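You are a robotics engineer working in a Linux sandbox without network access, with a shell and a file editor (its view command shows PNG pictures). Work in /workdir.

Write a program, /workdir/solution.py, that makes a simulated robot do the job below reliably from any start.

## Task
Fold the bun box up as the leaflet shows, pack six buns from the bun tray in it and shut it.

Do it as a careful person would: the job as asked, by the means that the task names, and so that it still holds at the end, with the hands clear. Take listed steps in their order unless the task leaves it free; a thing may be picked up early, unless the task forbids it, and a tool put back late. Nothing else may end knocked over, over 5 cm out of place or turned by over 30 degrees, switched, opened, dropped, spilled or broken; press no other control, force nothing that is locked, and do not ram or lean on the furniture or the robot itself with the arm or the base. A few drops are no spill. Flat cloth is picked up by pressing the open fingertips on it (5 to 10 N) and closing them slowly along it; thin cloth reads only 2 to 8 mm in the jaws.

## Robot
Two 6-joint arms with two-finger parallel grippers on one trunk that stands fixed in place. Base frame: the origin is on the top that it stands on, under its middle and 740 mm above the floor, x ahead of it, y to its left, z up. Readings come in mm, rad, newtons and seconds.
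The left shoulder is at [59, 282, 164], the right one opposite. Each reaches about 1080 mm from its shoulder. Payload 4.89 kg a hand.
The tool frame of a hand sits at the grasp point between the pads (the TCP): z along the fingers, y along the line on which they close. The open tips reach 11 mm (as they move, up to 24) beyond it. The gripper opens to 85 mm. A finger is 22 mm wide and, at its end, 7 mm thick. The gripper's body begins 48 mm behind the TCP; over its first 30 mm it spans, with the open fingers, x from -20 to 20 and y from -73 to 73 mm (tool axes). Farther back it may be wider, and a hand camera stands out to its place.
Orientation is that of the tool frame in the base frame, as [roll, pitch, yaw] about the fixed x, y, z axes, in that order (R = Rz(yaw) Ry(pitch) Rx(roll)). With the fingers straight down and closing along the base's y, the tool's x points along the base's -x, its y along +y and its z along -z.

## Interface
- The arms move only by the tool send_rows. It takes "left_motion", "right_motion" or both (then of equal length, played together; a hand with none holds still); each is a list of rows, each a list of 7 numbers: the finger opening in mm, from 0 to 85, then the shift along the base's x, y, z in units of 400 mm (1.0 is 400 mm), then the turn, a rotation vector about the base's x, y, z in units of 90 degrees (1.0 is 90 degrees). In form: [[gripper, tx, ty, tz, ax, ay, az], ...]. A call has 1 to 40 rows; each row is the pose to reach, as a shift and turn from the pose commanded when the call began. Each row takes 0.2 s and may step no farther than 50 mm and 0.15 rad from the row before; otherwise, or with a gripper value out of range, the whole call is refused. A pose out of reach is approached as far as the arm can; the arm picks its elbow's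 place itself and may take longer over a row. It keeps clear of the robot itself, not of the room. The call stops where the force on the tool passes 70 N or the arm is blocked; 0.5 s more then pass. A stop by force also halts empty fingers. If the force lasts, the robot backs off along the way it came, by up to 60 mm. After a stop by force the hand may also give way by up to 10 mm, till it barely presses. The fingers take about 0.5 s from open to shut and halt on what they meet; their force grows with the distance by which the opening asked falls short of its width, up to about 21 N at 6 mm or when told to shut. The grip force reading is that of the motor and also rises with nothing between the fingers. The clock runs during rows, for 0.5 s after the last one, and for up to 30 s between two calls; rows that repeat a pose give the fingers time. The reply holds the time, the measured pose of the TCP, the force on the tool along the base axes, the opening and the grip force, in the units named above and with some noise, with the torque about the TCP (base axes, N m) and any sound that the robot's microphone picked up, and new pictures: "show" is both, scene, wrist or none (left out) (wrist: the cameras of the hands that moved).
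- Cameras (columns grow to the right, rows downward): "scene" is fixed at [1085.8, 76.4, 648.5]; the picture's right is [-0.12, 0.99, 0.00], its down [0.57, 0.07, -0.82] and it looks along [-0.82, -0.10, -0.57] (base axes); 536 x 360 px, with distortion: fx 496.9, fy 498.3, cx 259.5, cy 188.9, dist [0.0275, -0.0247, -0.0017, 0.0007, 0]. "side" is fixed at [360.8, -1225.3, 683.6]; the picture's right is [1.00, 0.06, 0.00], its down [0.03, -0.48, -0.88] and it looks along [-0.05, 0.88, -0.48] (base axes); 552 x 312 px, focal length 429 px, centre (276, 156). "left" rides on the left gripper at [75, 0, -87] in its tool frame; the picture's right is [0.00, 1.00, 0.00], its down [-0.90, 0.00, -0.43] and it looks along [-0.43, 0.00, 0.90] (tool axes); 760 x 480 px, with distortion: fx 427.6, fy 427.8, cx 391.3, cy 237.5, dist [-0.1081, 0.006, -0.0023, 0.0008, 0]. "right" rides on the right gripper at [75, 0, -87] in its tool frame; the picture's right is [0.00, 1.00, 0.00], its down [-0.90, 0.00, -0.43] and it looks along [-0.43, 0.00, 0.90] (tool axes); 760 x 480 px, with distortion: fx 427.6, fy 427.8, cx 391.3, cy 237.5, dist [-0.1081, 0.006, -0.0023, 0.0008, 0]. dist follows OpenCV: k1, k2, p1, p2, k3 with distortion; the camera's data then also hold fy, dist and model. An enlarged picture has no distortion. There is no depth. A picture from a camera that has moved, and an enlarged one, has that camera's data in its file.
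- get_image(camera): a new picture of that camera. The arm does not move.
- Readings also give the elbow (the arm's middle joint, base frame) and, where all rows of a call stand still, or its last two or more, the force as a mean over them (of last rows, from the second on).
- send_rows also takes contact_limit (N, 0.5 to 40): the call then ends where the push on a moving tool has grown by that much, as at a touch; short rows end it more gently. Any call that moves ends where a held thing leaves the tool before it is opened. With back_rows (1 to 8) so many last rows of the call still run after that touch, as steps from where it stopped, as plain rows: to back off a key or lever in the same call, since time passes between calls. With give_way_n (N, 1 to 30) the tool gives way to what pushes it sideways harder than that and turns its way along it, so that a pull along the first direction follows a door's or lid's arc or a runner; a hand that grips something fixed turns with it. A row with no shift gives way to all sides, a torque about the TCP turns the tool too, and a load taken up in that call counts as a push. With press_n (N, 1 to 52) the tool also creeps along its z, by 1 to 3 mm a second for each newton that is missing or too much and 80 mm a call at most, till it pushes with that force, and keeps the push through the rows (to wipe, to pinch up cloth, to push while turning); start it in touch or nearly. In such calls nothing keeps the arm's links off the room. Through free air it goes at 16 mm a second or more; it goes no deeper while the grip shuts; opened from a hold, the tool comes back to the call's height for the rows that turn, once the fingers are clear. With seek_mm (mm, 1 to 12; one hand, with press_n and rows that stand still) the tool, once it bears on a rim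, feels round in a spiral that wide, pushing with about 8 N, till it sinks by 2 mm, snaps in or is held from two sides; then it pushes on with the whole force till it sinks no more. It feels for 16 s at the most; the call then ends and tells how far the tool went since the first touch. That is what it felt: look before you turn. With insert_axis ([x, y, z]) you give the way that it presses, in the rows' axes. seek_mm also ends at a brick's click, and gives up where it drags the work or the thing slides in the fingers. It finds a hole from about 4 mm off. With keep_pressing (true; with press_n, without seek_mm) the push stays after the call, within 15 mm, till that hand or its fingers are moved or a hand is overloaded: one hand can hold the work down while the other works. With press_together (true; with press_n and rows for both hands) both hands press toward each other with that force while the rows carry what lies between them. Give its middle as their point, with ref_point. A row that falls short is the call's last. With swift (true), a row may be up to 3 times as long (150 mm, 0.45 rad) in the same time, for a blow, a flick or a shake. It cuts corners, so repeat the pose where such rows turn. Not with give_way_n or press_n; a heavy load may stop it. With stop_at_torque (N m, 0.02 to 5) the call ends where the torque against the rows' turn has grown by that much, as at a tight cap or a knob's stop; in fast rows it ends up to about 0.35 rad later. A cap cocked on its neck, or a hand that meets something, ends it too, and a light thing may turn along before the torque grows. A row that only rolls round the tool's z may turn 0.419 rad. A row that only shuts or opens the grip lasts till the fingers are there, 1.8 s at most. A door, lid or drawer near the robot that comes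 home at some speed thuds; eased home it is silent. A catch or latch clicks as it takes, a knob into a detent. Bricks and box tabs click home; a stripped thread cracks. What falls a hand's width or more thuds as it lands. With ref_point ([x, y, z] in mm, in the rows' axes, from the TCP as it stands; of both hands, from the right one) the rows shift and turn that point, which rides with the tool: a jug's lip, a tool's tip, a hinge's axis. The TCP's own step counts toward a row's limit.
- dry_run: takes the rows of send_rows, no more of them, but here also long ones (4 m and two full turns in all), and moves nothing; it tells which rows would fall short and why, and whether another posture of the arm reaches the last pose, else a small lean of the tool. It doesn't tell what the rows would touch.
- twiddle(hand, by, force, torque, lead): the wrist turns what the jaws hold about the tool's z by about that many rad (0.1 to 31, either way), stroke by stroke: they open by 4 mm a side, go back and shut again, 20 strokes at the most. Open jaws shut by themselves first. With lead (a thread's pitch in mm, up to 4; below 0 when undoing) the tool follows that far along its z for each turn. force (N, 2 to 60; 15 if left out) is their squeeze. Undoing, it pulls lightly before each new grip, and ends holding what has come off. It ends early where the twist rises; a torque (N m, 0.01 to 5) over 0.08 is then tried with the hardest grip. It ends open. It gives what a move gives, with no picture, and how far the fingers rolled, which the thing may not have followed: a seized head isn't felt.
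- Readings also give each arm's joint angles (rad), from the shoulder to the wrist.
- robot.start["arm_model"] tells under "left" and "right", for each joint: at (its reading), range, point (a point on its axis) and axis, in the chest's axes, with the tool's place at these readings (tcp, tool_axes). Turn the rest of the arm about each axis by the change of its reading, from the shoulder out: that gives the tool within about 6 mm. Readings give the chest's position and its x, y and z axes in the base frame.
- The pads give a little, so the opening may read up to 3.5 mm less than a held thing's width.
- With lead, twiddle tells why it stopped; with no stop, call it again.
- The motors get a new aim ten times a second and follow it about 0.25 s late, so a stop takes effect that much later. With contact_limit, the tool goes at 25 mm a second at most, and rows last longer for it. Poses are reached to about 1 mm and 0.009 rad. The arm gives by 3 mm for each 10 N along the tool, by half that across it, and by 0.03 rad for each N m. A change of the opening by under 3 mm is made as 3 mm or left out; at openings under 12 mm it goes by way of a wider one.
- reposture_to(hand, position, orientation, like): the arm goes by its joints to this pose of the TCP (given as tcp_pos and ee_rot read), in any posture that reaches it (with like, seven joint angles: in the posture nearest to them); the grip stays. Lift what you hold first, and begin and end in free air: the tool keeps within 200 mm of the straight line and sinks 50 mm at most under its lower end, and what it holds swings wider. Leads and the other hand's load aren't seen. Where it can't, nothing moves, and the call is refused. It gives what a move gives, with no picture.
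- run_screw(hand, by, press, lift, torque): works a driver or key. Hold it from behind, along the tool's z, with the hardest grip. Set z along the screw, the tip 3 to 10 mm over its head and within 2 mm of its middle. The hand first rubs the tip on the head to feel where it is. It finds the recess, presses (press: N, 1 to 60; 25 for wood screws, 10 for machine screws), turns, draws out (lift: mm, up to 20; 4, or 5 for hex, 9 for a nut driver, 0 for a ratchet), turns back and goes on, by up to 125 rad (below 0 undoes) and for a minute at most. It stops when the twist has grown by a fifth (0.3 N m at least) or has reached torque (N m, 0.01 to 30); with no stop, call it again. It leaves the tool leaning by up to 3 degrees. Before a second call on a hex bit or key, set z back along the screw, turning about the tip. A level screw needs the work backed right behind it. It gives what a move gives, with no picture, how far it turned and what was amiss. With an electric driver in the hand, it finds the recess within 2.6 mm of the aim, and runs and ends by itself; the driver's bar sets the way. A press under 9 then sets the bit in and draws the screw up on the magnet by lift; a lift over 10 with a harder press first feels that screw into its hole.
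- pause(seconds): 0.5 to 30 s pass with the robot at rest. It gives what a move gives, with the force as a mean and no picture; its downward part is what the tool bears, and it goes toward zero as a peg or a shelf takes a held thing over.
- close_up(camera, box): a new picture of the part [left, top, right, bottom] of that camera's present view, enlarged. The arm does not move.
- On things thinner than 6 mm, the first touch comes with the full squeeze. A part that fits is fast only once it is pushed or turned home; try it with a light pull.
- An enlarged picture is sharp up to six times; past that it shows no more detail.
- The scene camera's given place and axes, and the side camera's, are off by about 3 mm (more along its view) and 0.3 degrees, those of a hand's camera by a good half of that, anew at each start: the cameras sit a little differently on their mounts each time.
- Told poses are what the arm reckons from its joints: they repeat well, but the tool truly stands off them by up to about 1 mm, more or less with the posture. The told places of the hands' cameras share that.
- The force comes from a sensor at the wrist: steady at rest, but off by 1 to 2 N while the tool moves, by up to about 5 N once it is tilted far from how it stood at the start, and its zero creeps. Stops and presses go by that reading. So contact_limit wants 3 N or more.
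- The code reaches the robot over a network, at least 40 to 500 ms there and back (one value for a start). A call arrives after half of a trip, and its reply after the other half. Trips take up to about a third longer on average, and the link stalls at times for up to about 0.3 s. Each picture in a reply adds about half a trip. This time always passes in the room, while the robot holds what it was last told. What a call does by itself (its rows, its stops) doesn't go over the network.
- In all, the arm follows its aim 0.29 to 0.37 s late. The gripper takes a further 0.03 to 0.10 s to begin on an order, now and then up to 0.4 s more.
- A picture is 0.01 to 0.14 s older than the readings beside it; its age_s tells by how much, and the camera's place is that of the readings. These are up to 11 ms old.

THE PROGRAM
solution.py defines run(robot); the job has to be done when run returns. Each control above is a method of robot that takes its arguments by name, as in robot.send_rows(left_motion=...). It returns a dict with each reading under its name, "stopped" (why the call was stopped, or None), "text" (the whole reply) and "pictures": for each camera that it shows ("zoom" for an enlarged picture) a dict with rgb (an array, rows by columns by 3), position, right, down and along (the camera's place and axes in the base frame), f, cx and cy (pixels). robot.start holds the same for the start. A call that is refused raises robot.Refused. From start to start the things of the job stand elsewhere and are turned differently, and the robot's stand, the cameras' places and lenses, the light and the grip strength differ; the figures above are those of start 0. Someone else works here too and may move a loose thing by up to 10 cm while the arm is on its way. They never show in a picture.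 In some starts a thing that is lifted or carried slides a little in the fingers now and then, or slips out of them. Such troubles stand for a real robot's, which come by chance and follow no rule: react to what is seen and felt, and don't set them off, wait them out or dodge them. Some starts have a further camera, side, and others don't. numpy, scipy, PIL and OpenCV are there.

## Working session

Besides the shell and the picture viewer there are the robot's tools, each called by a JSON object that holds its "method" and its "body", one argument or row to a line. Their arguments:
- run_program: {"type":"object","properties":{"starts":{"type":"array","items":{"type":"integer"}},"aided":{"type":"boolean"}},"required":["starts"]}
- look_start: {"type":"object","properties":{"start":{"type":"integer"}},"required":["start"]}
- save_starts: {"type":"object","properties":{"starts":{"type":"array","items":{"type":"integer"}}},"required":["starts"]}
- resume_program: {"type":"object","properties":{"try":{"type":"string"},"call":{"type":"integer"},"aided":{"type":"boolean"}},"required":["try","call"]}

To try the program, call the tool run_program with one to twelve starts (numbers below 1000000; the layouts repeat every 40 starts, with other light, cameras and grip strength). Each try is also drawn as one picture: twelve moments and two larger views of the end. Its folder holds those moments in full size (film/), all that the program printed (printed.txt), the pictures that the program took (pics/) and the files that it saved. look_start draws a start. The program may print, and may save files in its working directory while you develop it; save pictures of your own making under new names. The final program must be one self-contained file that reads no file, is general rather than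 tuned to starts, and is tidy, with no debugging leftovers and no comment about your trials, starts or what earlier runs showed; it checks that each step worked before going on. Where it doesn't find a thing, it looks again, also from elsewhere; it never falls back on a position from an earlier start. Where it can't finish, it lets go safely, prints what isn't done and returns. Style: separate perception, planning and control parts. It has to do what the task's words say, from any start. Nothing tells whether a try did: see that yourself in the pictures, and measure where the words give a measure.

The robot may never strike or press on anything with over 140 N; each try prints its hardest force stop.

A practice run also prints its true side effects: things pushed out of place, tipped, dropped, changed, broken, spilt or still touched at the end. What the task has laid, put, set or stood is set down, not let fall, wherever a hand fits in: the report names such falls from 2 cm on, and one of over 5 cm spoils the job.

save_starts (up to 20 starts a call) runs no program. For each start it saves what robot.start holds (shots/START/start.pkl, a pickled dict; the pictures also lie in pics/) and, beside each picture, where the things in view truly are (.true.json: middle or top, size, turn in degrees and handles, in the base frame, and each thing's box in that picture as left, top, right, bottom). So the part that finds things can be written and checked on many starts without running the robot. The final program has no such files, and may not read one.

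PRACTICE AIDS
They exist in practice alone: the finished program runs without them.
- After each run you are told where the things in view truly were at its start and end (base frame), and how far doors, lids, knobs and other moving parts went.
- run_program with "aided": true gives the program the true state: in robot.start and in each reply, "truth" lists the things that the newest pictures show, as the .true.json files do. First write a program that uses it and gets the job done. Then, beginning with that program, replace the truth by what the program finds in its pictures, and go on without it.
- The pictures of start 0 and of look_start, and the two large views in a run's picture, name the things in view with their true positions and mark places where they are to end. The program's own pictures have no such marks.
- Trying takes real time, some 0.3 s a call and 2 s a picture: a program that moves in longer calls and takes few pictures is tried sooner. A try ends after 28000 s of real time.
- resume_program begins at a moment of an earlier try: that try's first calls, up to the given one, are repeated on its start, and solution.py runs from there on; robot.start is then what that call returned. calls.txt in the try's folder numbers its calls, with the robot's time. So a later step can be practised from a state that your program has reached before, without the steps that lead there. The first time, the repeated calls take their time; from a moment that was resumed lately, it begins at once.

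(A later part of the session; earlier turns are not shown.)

```bash
cd /workdir && wc -l src/*.py && cat src/00_head.py src/10_box.py src/20_arm.py
```

```text
    98 src/00_head.py
    68 src/10_box.py
   184 src/20_arm.py
   220 src/30_view.py
   148 src/32_room.py
   182 src/40_room.py
   324 src/42_ways.py
   303 src/44_plan.py
   131 src/46_route.py
   154 src/50_arms.py
   189 src/52_skills.py
   466 src/60_job.py
  2467 total
"""Folds the bun box up, packs six buns in it and shuts it.

Lengths are in mm and angles in degrees. The parts, in this order: the models of the box and
the arms, perception, planning, control, and the job that ties them together.
"""
import copy
import itertools
import re
from collections import Counter, namedtuple
from contextlib import contextmanager, suppress

import cv2
import numpy as np
from scipy.sparse import csr_matrix
from scipy.sparse.csgraph import dijkstra
from scipy.spatial.transform import Rotation

X, Y, UP = np.eye(3)
DOWN = -UP
HANDS = ('left', 'right')


class Trouble(Exception):
    """A step did not go as planned."""


class NoRoom(Trouble):
    """The planner finds no way."""


class Blocked(Trouble):
    """A move cannot be made. If the controller refuses it, `bodies` are the arms as they would stand."""

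    def __init__(self, why, *bodies):
        super().__init__(why)
        self.bodies = bodies


def other(hand):
    return HANDS[hand == 'left']


def sin(degrees):
    return np.sin(np.radians(degrees))


def cos(degrees):
    return np.cos(np.radians(degrees))


def wrap(degrees):
    return (degrees + 180) % 360 - 180


def vec(*values):
    return np.array(values, float)


def dot(a, b):
    return np.einsum('...i,...i->...', a, b)


def norm(v):
    return np.sqrt(dot(v, v))


def unit(v):
    v = np.asarray(v, float)
    return v / (norm(v)[..., None] + 1e-12)


def in_parts(function, batch):
    """Applies a function to a large batch part by part, which spares memory."""
    return np.concatenate([function(part) for part in np.array_split(batch, 1 + len(batch) // 1000)])


def turn(axis, degrees):
    return Rotation.from_rotvec(unit(axis) * np.radians(degrees)).as_matrix()


def heading(degrees):
    return np.stack([cos(degrees), sin(degrees), 0 * np.asarray(degrees)], -1)


def yaw_matrix(degrees):
    x = heading(degrees)
    return np.stack([x, np.cross(UP, x), np.broadcast_to(UP, x.shape)], -1)


def to_world(spot, points):
    """Points of a frame that lies on the table at spot (x, y, yaw), in the base frame."""
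    return np.asarray(points, float) @ yaw_matrix(spot[2]).T + vec(spot[0], spot[1], 0)


def to_local(spot, points):
    return (np.asarray(points, float) - vec(spot[0], spot[1], 0)) @ yaw_matrix(spot[2])


# ---------------------------------------------------------------- model: the things of the job

# The box frame lies under the middle of the box's floor, with y toward the lid. A panel turns up
# about the line that lies `hinge` along `out` in the flat blank.
Panel = namedtuple('Panel', 'parent out hinge outline')

CARD = 3
BUN_RADIUS, BUN_LEVEL = 26, 23  # of its body, and the height at which it shows widest
TRAY_HALF, TRAY_FLOOR = vec(100, 145), 4
TRAY_PLACES = np.array([(x, y, 0) for x in (-45, 45) for y in (-90, 0, 90)], float)
LEAFLET_HALF_WIDTH, LEAFLET_LENGTH, LEAFLET_LEAN = 210, 300, 28
SIDES = {'left': -1, 'right': 1}
ENDS = {'front': -1, 'back': 1}


def symmetric(*half):
    return np.array(half + tuple((-x, y) for x, y in half[::-1]), float)


def blank_panels():
    panels = {
        'floor': Panel(None, Y, 0, symmetric((99, -74), (99, 74))),
        'front': Panel('floor', -Y, 74, symmetric((99, -125), (99, -74))),
        'rim': Panel('front', -Y, 125, symmetric((97, -132), (97, -125))),
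        'inner': Panel('rim', -Y, 132, symmetric((94.5, -179.5), (97, -132))),
        'back': Panel('floor', Y, 74, symmetric((99, 74), (99, 124.5))),
        'lid': Panel('back', Y, 124.5, symmetric((95.5, 124.5), (95.5, 263))),
        'flap': Panel('lid', Y, 263, symmetric((90, 263), (78.5, 305.5))),
    }
    for side, sx in SIDES.items():
        panels[f'{side} wall'] = Panel('floor', sx * X, 99, vec(sx, 1) * vec(
            (99, -71), (150.5, -71), (150.5, 71), (99, 71)))
        panels[f'{side} wing'] = Panel('lid', sx * X, 95, vec(sx, 1) * vec(
            (95, 130), (120, 147), (138.5, 177), (138.5, 240), (95, 257)))
        for end, sy in ENDS.items():
            panels[f'{side} {end} ear'] = Panel(f'{side} wall', sy * Y, 71, vec(sx, sy) * vec(
                (103, 71), (149, 71), (149, 113), (138, 129.5), (103, 129.5)))
    return panels


PANELS = blank_panels()


def panel_frames(folds):
    """For each panel, the turn and shift that take it from the flat blank to its place."""
    frames = {}
    for name, (parent, out, hinge, _) in PANELS.items():
        R, t = frames.get(parent, (np.eye(3), np.zeros(3)))
        if folds.get(name):
            own, pivot = turn(np.cross(out, UP), folds[name]), out * hinge + UP * CARD / 2
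            R, t = R @ own, t + R @ (pivot - own @ pivot)
        frames[name] = R, t
    return frames


def on_panel(frame, points, level=CARD / 2):
    R, t = frame
    return np.asarray(points) @ R[:, :2].T + level * R[:, 2] + t


def along_outline(outline, step):
    """Points along a polygon, and its direction at each."""
    points, ways = [], []
    for a, b in zip(outline, np.roll(outline, -1, 0)):
        count = max(1, round(norm(b - a) / step))
        points += [a + (b - a) * (i + 0.5) / count for i in range(count)]
        ways += [unit(b - a)] * count
    return np.array(points), np.array(ways)
# ---------------------------------------------------------------- model: the arms

Pose = namedtuple('Pose', 'p R gap')
Capsules = namedtuple('Capsules', 'a b r')

SIDE = {'left': 1, 'right': -1}
SHOULDER = {hand: vec(60, 420 * side, 164) for hand, side in SIDE.items()}
UPPER_ARM, FOREARM, WRIST_OFFSET, WRIST_LINK, WRIST_TO_TCP = 425, 392.2, 133.3, 100, 242
CAMERA_TILT = 25.5

# The capsules of an arm: shoulder, upper arm, elbow, forearm, two wrist links, and from HAND on
# the hand's body, palm, camera, two knuckles and, from FINGERS on, two fingers.
ARM_RADII = vec(66, 52, 58, 42, 48, 41, 40, 22, 21, 11, 11, 11, 11)
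KEPT_FREE = vec(21, 24, 42, 12, 17, 0, 4, 0, 0, 0, 0, 0, 0)  # by the controller, between the arms
WRIST, HAND, FINGERS = 4, 6, 11


def capsules(*items):
    a, b, r = zip(*items)
    return Capsules(np.array(a, float), np.array(b, float), np.array(r, float))


def join(*groups):
    return Capsules(*(np.concatenate(field) for field in zip(*groups)))


def some(group, index):
    return Capsules(group.a[..., index, :], group.b[..., index, :], group.r[index])


MAST = capsules(((25, 0, 20), (-200, 0, 900), 22), ((0, 0, 0), (0, 0, 25), 50),
                ((15, 0, 70), (-90, 0, 70), 35))
PEDESTAL = {hand: capsules((at - 164 * UP, at, 76)) for hand, at in SHOULDER.items()}


def distances(one, two):
    """From each capsule of one group to each of another; both may come in batches."""
    a, u, b, v = (np.asarray(part, np.float32)
                  for part in (one.a, one.b - one.a, two.a, two.b - two.a))

    def pairs(p, q):
        return np.tensordot(p, q, (-1, -1)) if q.ndim == 2 else p @ q.swapaxes(-1, -2)

    uu, vv = dot(u, u)[..., None] + 1e-3, dot(v, v)[..., None, :] + 1e-3
    uv, uw = pairs(u, v), dot(u, a)[..., None] - pairs(u, b)
    vw = pairs(a, v) - dot(v, b)[..., None, :]
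    ww = dot(a, a)[..., None] + dot(b, b)[..., None, :] - 2 * pairs(a, b)
    s = np.clip((uv * vw - vv * uw) / (1.00001 * uu * vv - uv * uv), 0, 1)
    t = np.clip((uv * s + vw) / vv, 0, 1)
    s = np.clip((uv * t - uw) / uu, 0, 1)
    apart = np.sqrt(abs(ww + s * (s * uu + 2 * (uw - t * uv)) + t * (t * vv - 2 * vw)))
    return apart - np.float32(one.r[:, None] + two.r)


def clearance(one, two):
    return distances(one, two).min((-1, -2))


def tip_reach(gap):
    """How far the fingertips stand out beyond the TCP at this opening."""
    return 24 + 57.15 * (np.sqrt(1 - (np.asarray(gap) / 114.3 - 0.0924) ** 2) - 0.9957)


def tool_axes(along, closing):
    z = unit(along)
    y = unit(closing - z * dot(closing, z))
    return np.column_stack([np.cross(y, z), y, z])


def tip_at(point, R, gap=0):
    return Pose(point - R[:, 2] * tip_reach(gap), R, gap)


def shifted(pose, by):
    return pose._replace(p=pose.p + by)


def stack(poses):
    return Pose(*(np.array(field, float) for field in zip(*poses)))


def placed(spot, pose):
    """Poses given in the box frame, in the base frame; a batch of spots adds a first axis."""
    spot = np.asarray(spot, float)
    spot = spot.reshape(spot.shape[:-1] + (1,) * np.ndim(pose.gap) + (3,))
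    M = yaw_matrix(spot[..., 2])
    p = dot(M, pose.p[..., None, :]) + spot * vec(1, 1, 0)
    return Pose(p, M @ pose.R, pose.gap + 0 * p[..., 0])


def hand_segments(pose):
    """The two ends of each capsule from HAND on."""
    p, (x, y, z) = pose.p, np.moveaxis(pose.R, -1, 0)
    gap = np.asarray(pose.gap, float)[..., None]
    wide = gap / 85
    ends = [(p - 255 * z, p - 135 * z), (p - 76 * z - 22 * y, p - 76 * z + 22 * y),
            (p + 82 * x - 98 * z, p + 45 * x - 116 * z)]
    ends += [(p + s * (52 + 13 * wide) * y - (62 + 22 * wide) * z,
              p + s * (22 + 44 * wide) * y - (26 + 12 * wide) * z) for s in (1, -1)]
    ends += [(p + s * (gap / 2 + 4) * y - (45 + 5 * wide) * z,
              p + s * (gap / 2 + 2) * y + (tip_reach(gap) - 10) * z) for s in (1, -1)]
    return ends


def as_capsules(ends, radii):
    return Capsules(*(np.stack(np.broadcast_arrays(*field), -2) for field in zip(*ends)), radii)


def hand_capsules(pose):
    return as_capsules(hand_segments(pose), ARM_RADII[HAND:])


def wrist_axes(hand, p, z):
    """The wrist's centre from the shoulder, the arm's plane and the axis of the fifth joint."""
    side = SIDE[hand]
    wrist = p - WRIST_TO_TCP * z - SHOULDER[hand]
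    out = np.maximum(norm(wrist[..., :2]), WRIST_OFFSET + 1)
    swing = np.degrees(np.arctan2(wrist[..., 1], wrist[..., 0])
                       + side * np.arcsin(WRIST_OFFSET / out))
    ahead = heading(swing)
    inward = side * np.cross(ahead, UP)
    return wrist, swing, ahead, inward, side * unit(np.cross(inward, z))


class Arm:
    """The joint angles and the capsules of an arm at a pose, or at a batch of poses."""

    def __init__(self, hand, pose):
        z, x = pose.R[..., 2], pose.R[..., 0]
        wrist, self.swing, ahead, inward, fifth = wrist_axes(hand, pose.p, z)
        span = wrist - WRIST_LINK * fifth
        far, high = dot(span, ahead), span[..., 2]
        self.bend = np.degrees(np.arccos(np.clip(
            (far ** 2 + high ** 2 - UPPER_ARM ** 2 - FOREARM ** 2) / (2 * UPPER_ARM * FOREARM),
            -1, 1)))
        self.lean = np.degrees(np.arctan2(far, high) - np.arctan2(
            FOREARM * sin(self.bend), UPPER_ARM + FOREARM * cos(self.bend)))
        self.roll = np.degrees(np.arctan2(dot(np.cross(fifth, x), z), -dot(fifth, x)))
        base = SHOULDER[hand]
        elbow = base + UPPER_ARM * (ahead * sin(self.lean)[..., None]
                                    + UP * cos(self.lean)[..., None])
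        centre = base + wrist
        first = centre - WRIST_LINK * fifth - WRIST_OFFSET * inward
        ends = [(base + 38 * inward, base + 150 * inward),
                (base + 138 * inward, elbow + 138 * inward),
                (elbow + 20 * inward, elbow + 145 * inward), (elbow, first),
                (first, first + 110 * inward), (centre - 122 * fifth, centre)]
        self.hand = hand
        self.body = as_capsules(ends + hand_segments(pose), ARM_RADII)

    def own_margin(self):
        """How far the arm is from its joints' ends and from its own pedestal and shoulder."""
        joints = np.minimum.reduce([2 * (168 - abs(self.roll)), 3 * (160 - self.bend),
                                    self.bend - 15, 160 - abs(self.swing)])
        return np.minimum.reduce([
            joints,
            clearance(some(self.body, slice(WRIST, None)), PEDESTAL[self.hand]) - 16,
            clearance(some(self.body, slice(WRIST + 1, None)), some(self.body, slice(2))) - 20])


def rolled(hand, p, z, roll):
    """The tool's axes, given its z and the angle of the last joint."""
    fifth = wrist_axes(hand, p, z)[4]
    x = np.cross(z, fifth) * sin(roll)[..., None] - fifth * cos(roll)[..., None]
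    return np.stack([x, np.cross(z, x), z], -1)


def stance_of(hand, pose):
    """A pose as numbers between which the arm moves well.

    They are the TCP's bearing and distance from the shoulder, its height, two tilts and the roll.
    """
    out = pose.p - SHOULDER[hand]
    bearing = np.degrees(np.arctan2(out[1], out[0]))
    tilts = (pose.R[:, 2] @ yaw_matrix(bearing))[:2]
    return vec(bearing, norm(out[:2]), pose.p[2], *tilts, Arm(hand, pose).roll)


def posed(hand, stances, gap):
    bearing, out, height, ahead, aside, roll = np.moveaxis(stances, -1, 0)
    p = SHOULDER[hand] * (1, 1, 0) + out[..., None] * heading(bearing) + height[..., None] * UP
    z = np.stack([ahead, aside, -np.sqrt(1 - ahead ** 2 - aside ** 2)], -1)
    z = dot(yaw_matrix(bearing), z[..., None, :])
    return Pose(p, rolled(hand, p, z, roll), gap + 0 * roll)
```

```bash
cd /workdir && cat src/60_job.py
```

```text
# ---------------------------------------------------------------- the job: looking and getting about

GLANCES = ((26, 50), (58, 50), (40, 300), (58, -150))  # a hand's tilt, and the x that it looks toward
LID_SHAPES = [dict(zip(('back', 'lid', 'flap'), angles)) for angles in (  # from shut to open
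    (89, 92, 88), (87, 78, 88), (68, 55, 62), (50, 50, 54), (44, 9, 54), (28, 6, 52))]


def glance(hand, pose, tilt, x):
    """The pose in which a hand looks toward the robot's middle, its wrist staying where it is."""
    wrist = pose.p - WRIST_TO_TCP * pose.R[:, 2]
    way = unit((vec(x, 100 * SIDE[hand], 0) - wrist) * (1, 1, 0))
    z = way * sin(tilt) + DOWN * cos(tilt)
    return Pose(wrist + WRIST_TO_TCP * z, tool_axes(z, np.cross(z, way)), pose.gap)


def apart(one, two):
    """How far a thing's outer parts move from one spot to the other."""
    return norm(one[:2] - two[:2]) + 3 * abs(wrap(one[2] - two[2]))


class Bench:
    """What is known of the things on the table, and the looks and moves that keep it known."""

    def __init__(self, robot):
        self.arms, self.caution, self.random = Arms(robot), Caution(), np.random.default_rng(0)
        self.rest, self.tried = dict(self.arms.aim), Counter()
        self.room, self.spot, self.folds, self.filled = None, None, {}, set()

    def things(self, but=None):
        packed = [bun_capsule(to_world(self.spot, Pack.PLACES[i])) for i in self.filled]
        return join(self.room.things(but), lying(self.spot, box_capsules(self.folds)), *packed)

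    def travel(self, goals, holding=False, coming=()):
        """Takes each hand to the first of its poses. A hand without any makes way."""
        for _ in range(6):
            try:
                for hand, poses in plan_travel(self.room, self.things(), self.arms.aim, goals, coming,
                                               self.random):
                    self.arms.fly(hand, poses, holding=holding and hand in goals, asking=True)
                return
            except Blocked as blocked:
                self.caution.learn(blocked)
        raise NoRoom('the controller refuses every way')

    def go_to_rest(self):
        self.travel({hand: stack([hover(pose, 290)]) for hand, pose in self.rest.items()})

    def glances(self):
        """From where they rest, the hands look toward the robot. Gives all the views so far."""
        views = self.arms.views(HANDS)
        for count, (tilt, x) in enumerate(GLANCES):
            for hand in HANDS:
                self.arms.fly(hand, [glance(hand, self.rest[hand], tilt, x)])
            views += self.arms.views(HANDS)
            if count:
                yield views + self.arms.views(['scene'])

    def survey(self):
        """Finds the blank, the tray and its buns, the leaflet and the table's edge."""
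        for views, lead in zip(self.glances(), (30, 30, 5)):
            box = fit_box(views, search_box(views, {}), {}, {})
            tray, buns = search_tray(views)
            beyond = vec(*to_world(box.spot, 400 * Y)[:2], box.spot[2])
            leaflet, match = search_leaflet(views[2:], spots_near(beyond, 500, 300, 60))
            on_table = np.vstack([to_world(box.spot, [0 * UP]), to_world(tray, TRAY_PLACES), 0 * UP])
            edge, clear_by = search_table_edge(views, leaflet, on_table)
            if box.share > 0.5 and np.median(buns) > 0.4 and match > 0.3 and clear_by > lead:
                self.spot = box.spot
                self.room = Room(edge, leaflet, tray, list(to_world(tray, TRAY_PLACES)), self.caution)
                return
        raise Trouble('the box, the tray and the leaflet are not all to be seen')

    def looks_at(self, point):
        """Views of a point from above, by one hand after the other."""
        for hand, pose in plan_looks(self.room, self.things(), self.arms.aim, point):
            try:
                self.travel({hand: stack([pose])})
            except NoRoom:
                continue
            yield self.arms.views([hand, other(hand), 'scene'])

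    def fit(self, views, shapes):
        """The best fit of the box in one of these shapes; where it was, or else farther off."""
        def fitted(spot, folds):
            return fit_box(views, spot, folds, {name: 8 if name in LID_SHAPES[0] else 3 for name in folds})

        fits = [fitted(self.spot, folds) for folds in shapes]
        if max(fit.share for fit in fits) < 0.65:
            fits += [fitted(search_box(views, folds, self.spot[:2]), folds) for folds in shapes]
        return max(fits, key=lambda fit: fit.share)

    def find_box(self, *shapes, anywhere=False):
        """Looks where the box is now; `anywhere` lets the hands go for a better view."""
        for views in itertools.chain([self.arms.views()], self.looks_at(self.spot) if anywhere else ()):
            fit = self.fit(views, shapes or [self.folds])
            if fit.share > 0.45 and fit.error < 4.5:
                self.spot = fit.spot
                return views, fit
        raise Trouble('the box does not look as it should')

    def find_leaflet(self):
        self.go_to_rest()
        for views in self.glances():
            leaflet, match = search_leaflet(views[2:], spots_near(self.room.leaflet, 180, 140, 35))
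            if match > 0.35:
                self.room = self.room.having(leaflet=leaflet)
                return
        raise Trouble('the leaflet is not to be seen')

    def places(self):
        return to_world(self.spot, Pack.PLACES)

    def take_stock(self):
        """Looks whether the packed buns are in their places, and finds all the others anew."""
        loose, hands = [], [self.arms.aim[hand].p for hand in HANDS]
        hands.sort(key=lambda at: norm(at[:2] - self.room.tray[:2]))
        for point in (self.spot, self.room.tray, hands[0], (self.room.tray + self.spot) / 2, hands[1]):
            for views in itertools.islice(self.looks_at(point), 1):
                if point is self.spot:
                    self.spot = self.fit(views, [self.folds]).spot
                    self.filled = {i for i in self.filled if shows_bun(views[0], self.places()[i]) > -0.3}
                known = loose + [self.places()[i] for i in self.filled]
                loose += [bun for bun in find_buns(views[0]) if all(norm(bun - at) > 20 for at in known)]
            if len(loose) + len(self.filled) >= len(Pack.PLACES):
                break
        self.room = self.room.having(buns=loose, tray=follow_tray(self.room.tray, self.room.buns, loose))

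    def carry(self, hand, grip, path):
        """Slides the box along a path of spots."""
        spots = np.vstack([path[:1], path, path[-1:]])
        spots[:, 2] = np.unwrap(spots[:, 2], period=360)
        spots = np.vstack([(spots[:-2] + 2 * spots[1:-1] + spots[2:]) / 4, spots[-1:]])
        ahead = placed(spots, grip.down)
        self.travel({hand: stack([placed(self.spot, rows_of(grip.poses, 0)), *zip(*ahead)])},
                    coming=[lying(spot, box_capsules(self.folds)) for spot in spots])
        self.find_box()
        if apart(self.spot, path[0]) > 30:
            raise Trouble('the box has been moved')
        if isinstance(grip, Drag):
            return self.drag(hand, grip, spots)
        worker = Worker(self.arms, hand, self.spot)
        worker.pinch(grip)
        if self.arms.move(hand, [Pose(p, R, 0) for p, R, _ in zip(*ahead)][1:], 15, contact_limit=15):
            raise Blocked('the box has caught on something')
        worker.let_go(grip)
        self.spot = spots[-1]
        self.find_box()

    def drag(self, hand, grip, spots):
        """The blank lags behind the fingers, so it is drawn on in strokes."""
        for _ in range(4 + len(spots) // 2):
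            nearest = np.argmin(norm(spots[:, :2] - self.spot[:2]))
            way = (spots[min(nearest + 4, len(spots) - 1)] - self.spot) * (1, 1, 0)
            if norm(way) < 5:
                return
            stroke = way + unit(way) * min(0.4 * norm(way), 15)
            Worker(self.arms, hand, self.spot).lower(shifted(grip.down, 4 * UP))
            self.arms.press(hand, 11)
            self.arms.move(hand, [shifted(self.arms.aim[hand], stroke)], 12, press_n=11)
            self.arms.lift(hand, grip.poses.p[0, 2])
            self.spot = self.spot + 0.7 * stroke
            self.find_box()

    def reach_for_leaflet(self, goal):
        """Brings a hand over the leaflet's edge. Gives the hand and its grip."""
        for hand, grip in plan_leaflet_grips(self.room, self.things(self.room.board), goal, self.tried):
            poses = [pose for spot in (self.room.leaflet, goal) for pose in zip(*placed(spot, grip.poses))]
            with suppress(NoRoom):
                self.travel({hand: stack(poses)})
                return hand, grip
        raise NoRoom('no hand can take the leaflet')

    def slide_leaflet(self, goal):
        """Takes the leaflet by its edge and slides it to a spot."""
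        start = self.room.leaflet
        if apart(start, goal) < 30:
            return
        self.go_to_rest()
        self.room.keep_within(self.room.having(leaflet=goal))
        hand, grip = self.reach_for_leaflet(goal)
        try:
            self.arms.try_out(hand, [placed(start, grip.down), placed(goal, grip.down)])
            Worker(self.arms, hand, start).slide_edge(grip, goal)
        except Trouble:
            self.tried['leaflet', grip.slant] += 1
            raise
        self.room = self.room.having(leaflet=goal)
        self.find_leaflet()
        if apart(self.room.leaflet, goal) > 40:
            raise Trouble('the leaflet has not come along')


# ---------------------------------------------------------------- the job: its steps

STAGES = [[f'{side} wall' for side in SIDES],
          [f'{side} {end} ear' for side in SIDES for end in ENDS], ['front'],
          [f'{side} wing' for side in SIDES] + ['flap'], ['back']]
SKILLS = {Swing: Worker.swing, EarPush: Worker.turn_ear, FrontSwing: Worker.lock_front,
          BackSwing: Worker.raise_back}
MOST_TRIES = 7  # at one step


class Job(Bench):
    def __init__(self, robot):
        super().__init__(robot)
        self.done, self.plan, self.may_slide = [], [], True

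    def bun_grips(self, bun):
        return plan_bun_grips(self.room, self.things(bun), bun, self.arms.aim)

    def stages(self):
        """The tasks that are left."""
        stages = [[Task(name, HANDS) for name in stage if name not in self.done] for stage in STAGES]
        if len(self.filled) < len(Pack.PLACES):
            reach = {tuple(self.bun_grips(bun)) for bun in self.room.buns}
            if not any(reach):
                raise Trouble('no bun is within reach')
            stages.append([Task('bun', hands) for hands in sorted(reach) if hands])
        return tuple(tuple(stage) for stage in [*stages, [Task('lid', HANDS)]] if stage)

    def make_plan(self):
        """Plans the rest of the job. The leaflet is slid aside only if there is no room otherwise."""
        plan = Planner(self.room, self.tried, self.random).plan(State(self.spot, self.folds, self.stages()))
        if self.may_slide and (not plan or plan[-1].then.stages):
            goal, gain = leaflet_aside(self.room)
            if gain > 8 and leaflet_distance(goal, to_world(self.spot, box_points(self.folds))).min() > 0:
                self.may_slide = False
                self.persist(lambda: self.slide_leaflet(goal), self.find_leaflet)
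                return self.make_plan()
        if not plan and 'back' in self.done and self.hand_over():
            return self.make_plan()
        if not plan:
            raise NoRoom('there is no room for the next step')
        return plan

    def get_ready(self):
        """Gives the way to do the next step, once the box lies where the hands can do it."""
        stages = self.stages()
        while self.plan and without(stages, self.plan[0].choice.step.name, self.plan[0].choice.hand) == stages:
            del self.plan[0]
        for _ in range(5):
            self.plan = self.plan or self.make_plan()
            carries, choice, then = self.plan[0]
            self.plan[0] = Turn([], choice, then)
            for carry in carries:
                if apart(self.spot, carry.path[0]) < 25:
                    self.carry(*carry)
            if apart(self.spot, choice.spot) < 40 and still_fits(self.room, self.spot, choice, self.random):
                return choice
            self.plan = []
        raise Trouble('the box does not go where it is needed')

    def hover_over(self, choice, goals):
        """Brings the hands to their places, and makes sure that the box is still under them."""
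        self.travel(goals)
        before = self.spot
        self.find_box()
        if apart(before, self.spot) > 25 or not still_fits(self.room, self.spot, choice, self.random):
            raise Trouble('the box has been moved')
        return [Worker(self.arms, hand, self.spot) for hand in goals]

    def confirm(self, step):
        """Makes sure that the box has the shape that the step was to give it."""
        views, _ = self.find_box(step.after, self.folds, anywhere=True)
        for views in itertools.chain([views], self.looks_at(self.spot)):
            rather = shows_rather(views, self.spot, step.after, self.folds)
            if abs(rather) > 0.3:
                break
        if rather < 0.1:
            raise Trouble(f'the {step.name} has not stayed')
        self.folds = step.after
        self.done.append(step.name)

    def fold(self, choice):
        work, hold = choice.work, choice.hold
        worker, holder = self.hover_over(choice, {choice.hand: placed(self.spot, work.poses),
                                                  other(choice.hand): placed(self.spot, hold.poses)})
        holder.hold(hold, work.holding)
        worker.try_out(work)
        SKILLS[type(work)](worker, work)
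        worker.leave(work)
        holder.let_go(hold)
        self.confirm(choice.step)

    def take_bun(self, hand, bun, then):
        """Grips a loose bun. Gives the pose in which it did."""
        poses = self.bun_grips(bun)[hand]
        self.travel({hand: stack([*zip(*poses), *zip(*then)])})
        found = [each for each in find_buns(*self.arms.views([hand])) if norm(each - bun) < 20]
        if not found:
            raise Trouble('the bun has been moved')
        grip = shifted(rows_of(poses, 1), found[0] - bun)
        if Arm(hand, grip).own_margin() < 4:
            raise Blocked('the bun lies too near the arm')
        if self.arms.ease_down(hand, grip, 24):
            raise Trouble('a finger came down on something')
        self.arms.grip(hand, BUN_GRIP)
        if not self.arms.holds(hand):
            raise Trouble('the jaws did not get the bun')
        self.room.buns = [each for each in self.room.buns if each is not bun]
        return grip._replace(gap=BUN_GRIP)

    def set_bun_down(self, hand, pose):
        self.arms.ease_down(hand, pose, 15)
        self.arms.grip(hand, BUN_GRIP + 10)
        self.arms.lift(hand, 130)

    @contextmanager
    def bringing(self, hand, grip, down):
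        """Brings the bun in the jaws over a pose. If anything goes wrong, it is put back."""
        try:
            self.arms.lift(hand, 100, holding=True)
            self.travel({hand: stack([hover(down, 105), down])}, holding=True)
            yield
            if not self.arms.holds(hand):
                raise Trouble('the bun has slipped out')
        except Trouble:
            if self.arms.holds(hand):
                self.travel({hand: stack([hover(grip, 105), grip])})
                self.set_bun_down(hand, grip)
            raise

    def pack(self, choice):
        """Takes the loose bun that lies nearest to the box and sets it down on a free place in it."""
        hand, place = choice.hand, min(set(range(len(Pack.PLACES))) - self.filled)
        bun = min((bun for bun in self.room.buns if hand in self.bun_grips(bun)),
                  key=lambda bun: norm(bun[:2] - self.spot[:2]))
        down = around_bun(Pack.PLACES[place], choice.work.R)._replace(gap=BUN_GRIP)
        grip = self.take_bun(hand, bun, placed(self.spot, choice.work.poses))
        with self.bringing(hand, grip, placed(self.spot, down)):
            before = self.spot
            self.find_box()
            if apart(before, self.spot) > 25:
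                raise Trouble('the box has been moved')
        self.set_bun_down(hand, placed(self.spot, down))
        self.filled.add(place)

    def hand_over(self):
        """Moves a bun that one hand alone can take to a free place on the tray, where both can."""
        free = [place for place in to_world(self.room.tray, TRAY_PLACES)
                if all(norm(place - bun) > 75 for bun in self.room.buns)]
        for bun, place in itertools.product(self.room.buns, free):
            here, there = self.bun_grips(bun), self.bun_grips(place)
            if len(here) == 1 and len(there) == 2:
                hand, = here
                down = rows_of(there[hand], 1)._replace(gap=BUN_GRIP)
                with self.bringing(hand, self.take_bun(hand, bun, there[hand]), down):
                    pass
                self.set_bun_down(hand, down)
                self.room.buns.append(place)
                return True
        return False

    def check_packed(self):
        self.take_stock()
        if len(self.filled) < len(Pack.PLACES):
            raise Trouble('not all the buns lie in their places')
        self.done.append('buns')

    def shut(self, choice):
        work, hold, hand = choice.work, choice.hold, choice.hand
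        laid = {**self.folds, 'back': 90, 'lid': 70}
        waiting, route = plan_waiting(
            self.room, join(self.room.things(), lying(self.spot, box_capsules(laid))), other(hand),
            placed(self.spot, rows_of(hold.poses, 0)),
            swept(hand, placed(self.spot, work.poses)),
            Arm(hand, placed(self.spot, work.laying(160))).body, self.random)
        worker, stop = self.hover_over(choice, {hand: placed(self.spot, work.poses),
                                                other(hand): stack([waiting])})
        worker.try_out(work)
        worker.lay_lid(work)
        self.arms.fly(stop.hand, route)
        stop.back_up(hold, worker, work)
        worker.tuck_flap(work)
        worker.press_lid(work)
        stop.move([hold.at(20)], 8)
        stop.leave(hold)
        self.arms.lift(hand, HOVER)
        self.spot = self.spot + worker.offset * (1, 1, 0)
        self.find_lid()
        if 'lid' not in self.done:
            raise Trouble('the lid has not stayed shut')

    def find_lid(self):
        """Looks how far the lid stands open, and notes it as done if it is shut."""
        fit = self.find_box(*({**self.folds, **shape} for shape in LID_SHAPES), anywhere=True)[1]
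        self.folds = {**self.folds, **{name: fit.folds[name] for name in LID_SHAPES[0]}}
        if self.folds['back'] + self.folds['lid'] > 174:
            self.done.append('lid')

    def next_step(self):
        if 'lid' in self.done:
            return None
        if len(self.filled) == len(Pack.PLACES) and 'buns' not in self.done:
            return self.check_packed()
        choice = self.get_ready()
        try:
            {'bun': self.pack, 'lid': self.shut}.get(choice.step.name, self.fold)(choice)
        except Trouble:
            self.tried[choice.step.name, choice.step.works.index(choice.work)] += 1
            raise

    def let_go(self):
        """Opens the jaws a little and lifts the hands, the higher one first."""
        for hand in sorted(HANDS, key=lambda hand: -self.arms.aim[hand].p[2]):
            self.arms.settle(hand)
            pose = self.arms.measured(hand)
            if pose.p[2] < 260:
                with suppress(Blocked):
                    if pose.gap > 0.5:
                        self.arms.grip(hand, min(85, pose.gap + 12))
                    if pose.p[2] < 120:
                        self.arms.lift(hand, 130)

    def look_again(self):
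        """Finds out how things stand after a step that went wrong."""
        self.plan = []
        if 'buns' in self.done:
            self.find_lid()
        elif 'back' in self.done:
            self.find_box(anywhere=True)
            self.take_stock()
        else:
            self.find_box(anywhere=True)

    def persist(self, action, recover):
        """Does something, and tries again while that goes wrong."""
        for count in range(MOST_TRIES):
            try:
                if count:
                    self.let_go()
                    recover()
                return action()
            except Trouble as trouble:
                if count == MOST_TRIES - 1:
                    raise
                print(f'Trying again: {trouble}.')
                if isinstance(trouble, Blocked):
                    self.caution.learn(trouble)

    def work(self):
        if not self.room:
            self.survey()
        while 'lid' not in self.done:
            self.persist(self.next_step, self.look_again)
            self.caution.forget()

    def tidy_up(self):
        self.let_go()
        if self.room.leaflet is not self.room.home:
            self.persist(lambda: self.slide_leaflet(self.room.home), self.find_leaflet)
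        self.go_to_rest()


def run(robot):
    job = Job(robot)
    try:
        job.work()
    except Trouble as trouble:
        missing = [name for name in [*sum(STAGES, []), 'buns', 'lid'] if name not in job.done]
        print(f'Giving up: {trouble}. Not done: {", ".join(missing)}.')
    try:
        if job.room:
            job.tidy_up()
    except Trouble as trouble:
        print(f'Not tidied up: {trouble}.')
```

```bash
cd /workdir && cat src/50_arms.py src/52_skills.py
```

```text
# ---------------------------------------------------------------- control: the arms

MOST_ROWS, MOST_TURN = 40, 0.14


def rotation_between(one, two):
    return Rotation.from_matrix(two.R @ one.R.T).as_rotvec()


def as_rows(start, poses):
    return [[float(number) for number in (pose.gap, *(pose.p - start.p) / 400,
                                          *rotation_between(start, pose) * 2 / np.pi)]
            for pose in poses]


def spaced(start, poses, step):
    """The poses, with more between them where they lie farther apart than a row may go."""
    rows = []
    for pose in poses:
        shift, rotation = pose.p - start.p, rotation_between(start, pose)
        count = max(1, int(np.ceil(max(norm(shift) / step, norm(rotation) / MOST_TURN) - 1e-6)))
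        rows += [Pose(start.p + shift * part, Rotation.from_rotvec(rotation * part).as_matrix()
                      @ start.R, pose.gap) for part in np.arange(1, count + 1) / count]
        start = pose
    return rows


class Arms:
    """Moves the hands by poses in the base frame, and reads the robot's senses."""

    def __init__(self, robot):
        self.robot, self.reply, self.heard = robot, robot.start, ''
        self.aim = {hand: self.measured(hand) for hand in HANDS}

    def measured(self, hand):
        return Pose(vec(*self.reply[f'{hand}_tcp_pos']),
                    Rotation.from_euler('xyz', self.reply[f'{hand}_ee_rot']).as_matrix(),
                    float(np.clip(self.reply[f'{hand}_finger_gap'], 0, 85)))

    def force(self, hand):
        return vec(*self.reply[f'{hand}_force'])

    def holds(self, hand):
        """Whether the open jaws squeeze something. A light grip may read as none for a moment."""
        for _ in range(4):
            if self.reply[f'{hand}_finger_force'] > 0.45:
                return True
            self.wait(0.5)
        return False

    def settle(self, hand):
        """Counts the next move from where the hand is, which makes up for what it is off."""
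        self.aim[hand] = self.measured(hand)._replace(gap=self.aim[hand].gap)

    def check_reach(self, hand, rows, text):
        """Raises Blocked if the controller's reply tells of a row that falls short."""
        if short := re.search(r'(?:out of reach|fall short).*?\(row (\d+): ([^;)]*)', text):
            raise Blocked(f'{short[2]} ({hand} hand)', Arm(hand, rows[int(short[1]) - 1]).body,
                          Arm(other(hand), self.aim[other(hand)]).body)

    def ask(self, hand, rows):
        """Makes sure, without moving, that the controller takes the hand through the rows."""
        reply = self.robot.dry_run(**{f'{hand}_motion': as_rows(self.aim[hand], rows)})
        self.check_reach(hand, rows, reply['text'])

    def try_out(self, hand, poses):
        rows = spaced(self.aim[hand], poses, 20)
        self.ask(hand, [rows[int(i)] for i in np.linspace(0, len(rows) - 1, min(len(rows), MOST_ROWS))])

    def call(self, hand, rows, asking=False, **options):
        """Sends as many of the rows as go in one call. Gives the rest, and why it stopped."""
        aim = self.aim[hand]
        sent = list(itertools.takewhile(lambda row: norm(rotation_between(aim, row)) < 2.6,
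                                        rows[:MOST_ROWS]))
        try:
            if asking:
                self.ask(hand, sent)
            self.reply = self.robot.send_rows(**{f'{hand}_motion': as_rows(aim, sent)}, **options)
        except self.robot.Refused as refusal:
            raise Trouble(f'a move was refused: {refusal}') from refusal
        text, stopped = self.reply['text'], self.reply['stopped'] or ''
        self.heard += ' '.join(re.findall('heard:(.*)', text))
        row = re.search(r'row (\d+)', stopped)
        done = int(row[1]) if row else len(sent)
        self.aim[hand] = rows[done - 1]
        short = any(float(shift) > 2.5 or float(angle) > 0.1
                    for shift, angle in re.findall(r'short by ([\d.]+) mm and ([\d.]+) rad', text))
        if stopped or short or 'press_n' in options:
            self.settle(hand)
        if short:
            self.check_reach(hand, sent, text)
        return rows[done - bool(stopped):], stopped

    def move(self, hand, poses, step=45, holding=False, **options):
        """Moves through the poses. With a contact_limit, tells whether the hand met something."""
        for _ in range(12):
            poses, stopped = self.call(hand, spaced(self.aim[hand], poses, step), **options)
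            if 'as much as was asked' in stopped:
                return True
            if stopped and ('left the tool' not in stopped or holding and not self.holds(hand)):
                break
            if not poses:
                return False
        raise Trouble(f'the {hand} hand: {stopped}')

    def fly(self, hand, poses, step=45, holding=False, **options):
        """A move that ends in free air."""
        self.move(hand, poses, step, holding, **options)
        self.settle(hand)

    def lower(self, hand, pose, holding=False):
        """Goes over a pose, and down to it more slowly."""
        over = pose._replace(p=vec(*pose.p[:2], max(self.aim[hand].p[2], pose.p[2] + 12)))
        near = spaced(over, [shifted(pose, 12 * UP)], 28)
        self.fly(hand, [over, *near, *spaced(near[-1], [pose], 6)], holding=holding)

    def ease_down(self, hand, pose, last):
        """Goes down to a pose, feeling its way over the last stretch. Tells whether it met something."""
        self.lower(hand, shifted(pose, last * UP))
        return self.move(hand, [pose], last / 12, contact_limit=3)

    def lift(self, hand, height, holding=False):
        """Goes straight up, slowly at first."""
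        pose = self.aim[hand]
        self.fly(hand, [shifted(pose, 6 * UP), shifted(pose, 16 * UP),
                        hover(shifted(pose, 16 * UP), height)], 35, holding)

    def grip(self, hand, gap):
        """Sets the jaws' opening and gives what they then measure."""
        self.move(hand, [self.aim[hand]._replace(gap=gap)] * 3)
        return self.measured(hand).gap

    def press(self, hand, force, **options):
        """Presses straight down."""
        before = self.force(hand)[2]
        for _ in range(3):
            self.move(hand, [self.aim[hand]] * 5, press_n=force, insert_axis=[0, 0, -1], **options)
            if self.force(hand)[2] - before > 0.6 * force:
                return
        raise Trouble(f'the {hand} hand finds nothing to press on')

    def wait(self, seconds):
        self.reply = self.robot.pause(seconds=seconds)

    def views(self, cameras=(*HANDS, 'scene')):
        bodies = {hand: Arm(hand, self.measured(hand)).body for hand in HANDS}
        views = []
        for camera in cameras:
            blockers = join(MAST, *PEDESTAL.values(), *(
                some(body, np.r_[:WRIST, HAND + 3:FINGERS + 2]) if hand == camera else body
                for hand, body in bodies.items()))
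            picture = self.robot.get_image(camera=camera)['pictures'][camera]
            views.append(View(picture, blockers, 1.5 if camera in HANDS else 4))
        return views
# ---------------------------------------------------------------- control: working the card

BUN_GRIP = 47  # the jaws' opening that holds a bun without denting it
SET_TIME = 10  # seconds for which a crease is held past its place, so that it stays


class Worker:
    """One hand at the box. It takes poses in the box frame, put right by what it has felt."""

    def __init__(self, arms, hand, spot):
        self.arms, self.hand, self.spot, self.offset = arms, hand, spot, np.zeros(3)

    def placed(self, pose):
        return shifted(placed(self.spot, pose), self.offset)

    def move(self, poses, step, **options):
        return self.arms.move(self.hand, [self.placed(pose) for pose in poses], step, **options)

    def lower(self, pose):
        self.arms.lower(self.hand, self.placed(pose))

    def try_out(self, way):
        self.arms.try_out(self.hand, [self.placed(Pose(*pose)) for pose in zip(*way.poses)])

    def leave(self, way):
        self.arms.lift(self.hand, way.poses.p[0, 2])

    def outward(self, way):
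        return yaw_matrix(self.spot[2]) @ way.out

    def feel_table(self, way):
        """Feels for the table beside the card's edge. It is not there where the card overhangs."""
        touch = way.at(0, way.radius)
        self.lower(way.start)
        on_table = self.move([shifted(touch, 8 * way.out + 2.5 * DOWN)], 1.2, contact_limit=3)
        self.offset[2] = self.arms.aim[self.hand].p[2] - touch.p[2]
        if self.offset[2] > 2.3:
            raise Trouble('the finger came down on the card')
        return on_table

    def bear_on_edge(self, way):
        """Brings the side of the fingertip against the card's edge, reaching a little below it.

        An edge that lies on the table is first eased off it; the crease keeps it there. One that
        overhangs is felt for with the very tip, as the finger is thicker above that.
        """
        on_table, outward = self.feel_table(way), self.outward(way)
        free, rise = self.arms.force(self.hand), (0 if on_table else 1.8) * UP
        if not on_table:
            self.move([shifted(way.at(0, way.radius + 9), rise)] * 2, 3)
        for _ in range(4):
            self.move([shifted(way.at(0, way.radius - 7), rise)], 1.5, contact_limit=4)
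            self.offset += ((self.arms.aim[self.hand].p - self.placed(way.at(0, way.radius)).p)
                            @ outward * outward)
            if on_table:
                eased = [way.at(angle, way.radius - 3) for angle in (0, 0, 0, 1, 2, 3, 3.5, 3.5)]
                self.move(eased + [way.at(angle, way.radius + 3) for angle in (3.5, 3.5, 0, 0)], 2)
            else:
                self.move([way.at(0, way.radius + 2)] * 2, 2)
            self.move([way.at(0, way.radius - 3)] * 3, 2)
            if (self.arms.force(self.hand) - free) @ outward > 5:
                return
            if self.offset @ outward < -12:
                break
        raise Trouble("the finger does not find the card's edge")

    def hold(self, way, force):
        if isinstance(way, Pinch):
            self.pinch(way)
        else:
            self.lower(way.above)
            self.arms.press(self.hand, force, keep_pressing=True)

    def pinch(self, way):
        self.lower(way.down)
        if not 0.5 < self.arms.grip(self.hand, 0) < 14:
            raise Trouble('the jaws did not get the wall')

    def let_go(self, way):
        if isinstance(way, Pinch):
            self.arms.grip(self.hand, way.down.gap)
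        self.leave(way)

    def slide_edge(self, way, goal):
        """Goes down until the jaws are round the leaflet's edge, takes it to a spot and lets it go."""
        try:
            if self.move([way.down], 5, contact_limit=4):
                raise Trouble('a finger met the leaflet')
            if not 0.3 < self.arms.grip(self.hand, 0) < 25:
                raise Trouble('the jaws did not get the leaflet')
            self.spot = goal
            self.move([way.down._replace(gap=0)] * 2, 8)
        finally:
            self.arms.grip(self.hand, way.down.gap)
            self.arms.fly(self.hand, [hover(self.arms.aim[self.hand], way.poses.p[0, 2])], 20)

    def swing(self, way):
        """Folds a flat panel up and past its place, from where it springs back."""
        self.bear_on_edge(way)
        angles = np.r_[0, 2, 5, 9, 14:way.peak:23j, way.peak]
        self.move([way.at(angle, way.radius - 3 - min(angle, 30) / 30) for angle in angles], 6)
        if way.peak > 120:
            self.arms.wait(SET_TIME)
        back = [way.at(angle, way.radius - 3) for angle in np.linspace(way.peak, 100, 6)]
        self.move(back + [way.at(100, way.radius + 10)], 12)

    def turn_ear(self, way):
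        self.lower(way.at(way.BEHIND))
        self.move([way.at(angle) for angle in np.r_[way.BEHIND:way.PEAK:29j, way.PEAK]], 9)
        self.arms.wait(SET_TIME)
        self.move([way.at(angle) for angle in np.r_[way.PEAK:way.CLEAR:7j, way.CLEAR]], 15)

    def lock_front(self, way):
        """Raises the front wall, rolls its top over the ears and pushes the tabs into their slots."""
        self.bear_on_edge(way)
        self.move([way.raised(angle) for angle in np.r_[0, 1.5, 3, 5, 7:45:10j]], 9)
        self.offset[2] = 0
        self.move([way.raised(angle) for angle in np.r_[50:90:9j, 90]]
                  + [way.rolled_over(angle) for angle in np.r_[8:80:11j, 80]], 12)
        self.move([way.rolled_over(80, gap) for gap in (12, 22, 32, 42, 46, 46)], 45)
        self.move([way.tucked(*place) for place in way.TUCK], 4)
        self.arms.heard = ''
        self.snap_in(way)
        self.arms.grip(self.hand, 25)
        self.arms.lift(self.hand, 95)
        self.lower(way.jaws(-70.5, -70.5, 59))
        self.arms.press(self.hand, 20)
        if 'click' not in self.arms.heard:
            raise Trouble('the front wall did not lock')

    def snap_in(self, way):
        """The tabs scrape over the floor: the arm helps the jaws until the two walls lie together."""
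        self.move([way.jaws(-76.5, -52, 5)] * 2 + [way.jaws(-76, -58, 5, 0)] * 4, 4)
        for push in (18, 26, 34):
            if self.arms.measured(self.hand).gap < 11.5:
                break
            rows = [shifted(self.arms.aim[self.hand], rise * UP) for rise in np.linspace(0, 2.5, 10)]
            self.arms.move(self.hand, rows, press_n=push, insert_axis=list(self.outward(way)))
        self.move([way.jaws(-78.5, -62.5, 6, 0)] * 3, 4)

    def raise_back(self, way):
        """Takes the lid and the back wall up by the flap, and lets them spring back."""
        self.lower(way.start)
        self.move([way.at(3, way.radius)], 6)
        angles = np.r_[3, 4, 6:way.peak:27j, way.peak]
        self.move([way.at(angle, way.radius - angle / 25) for angle in angles], 15)
        self.arms.wait(SET_TIME)
        self.move([way.at(angle, way.radius - 4) for angle in np.r_[105:52:14j]]
                  + [way.at(52, way.radius + 25)], 20)

    def lay_lid(self, way):
        """Lays the lid over until its flap hangs just before the front wall."""
        self.lower(way.start)
        self.move([way.laying(angle) for angle in np.r_[way.lid:160:37j, 160]], 10)

    def back_up(self, stop, worker, way):
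        """Pushes the box a little ahead, so that the other hand knows just where it is."""
        self.lower(stop.at(45))
        self.move([stop.at(5)], 12)
        for ahead in (stop.AHEAD / 2, stop.AHEAD):
            self.move([stop.at(-ahead)] * 2, 3)
            pushed = self.arms.measured(self.hand).p - self.placed(stop.at(0)).p
            forward = yaw_matrix(self.spot[2]) @ Y
            worker.offset = pushed @ forward * forward
            worker.move([way.laying(160)], 3)

    def straddle(self, way, places, farther=0):
        self.move([way.straddling(y + farther, *rest) for y, *rest in places], 2)

    def tuck_flap(self, way):
        """Draws the flap in and dips it behind the front wall; farther in, if it meets the wall's top."""
        free = self.arms.force(self.hand)[2]
        self.straddle(way, way.DRAW_IN)
        for farther in (0, 3, 6):
            self.straddle(way, way.DIP, farther)
            if self.arms.force(self.hand)[2] - free < 15:
                return self.straddle(way, way.RELEASE)
            self.straddle(way, way.DIP[:1], farther)
        raise Trouble('the flap does not go in')

    def press_lid(self, way):
        """Presses the lid down until its creases have set."""
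        free = self.arms.force(self.hand)[2]
        for place in way.PRESS:
            self.straddle(way, [place])
            if self.arms.force(self.hand)[2] - free > 10:
                raise Trouble('the lid does not go down')
        self.arms.wait(SET_TIME)
        self.move([shifted(way.straddling(*way.PRESS[-1]), 14 * UP)], 3)
```

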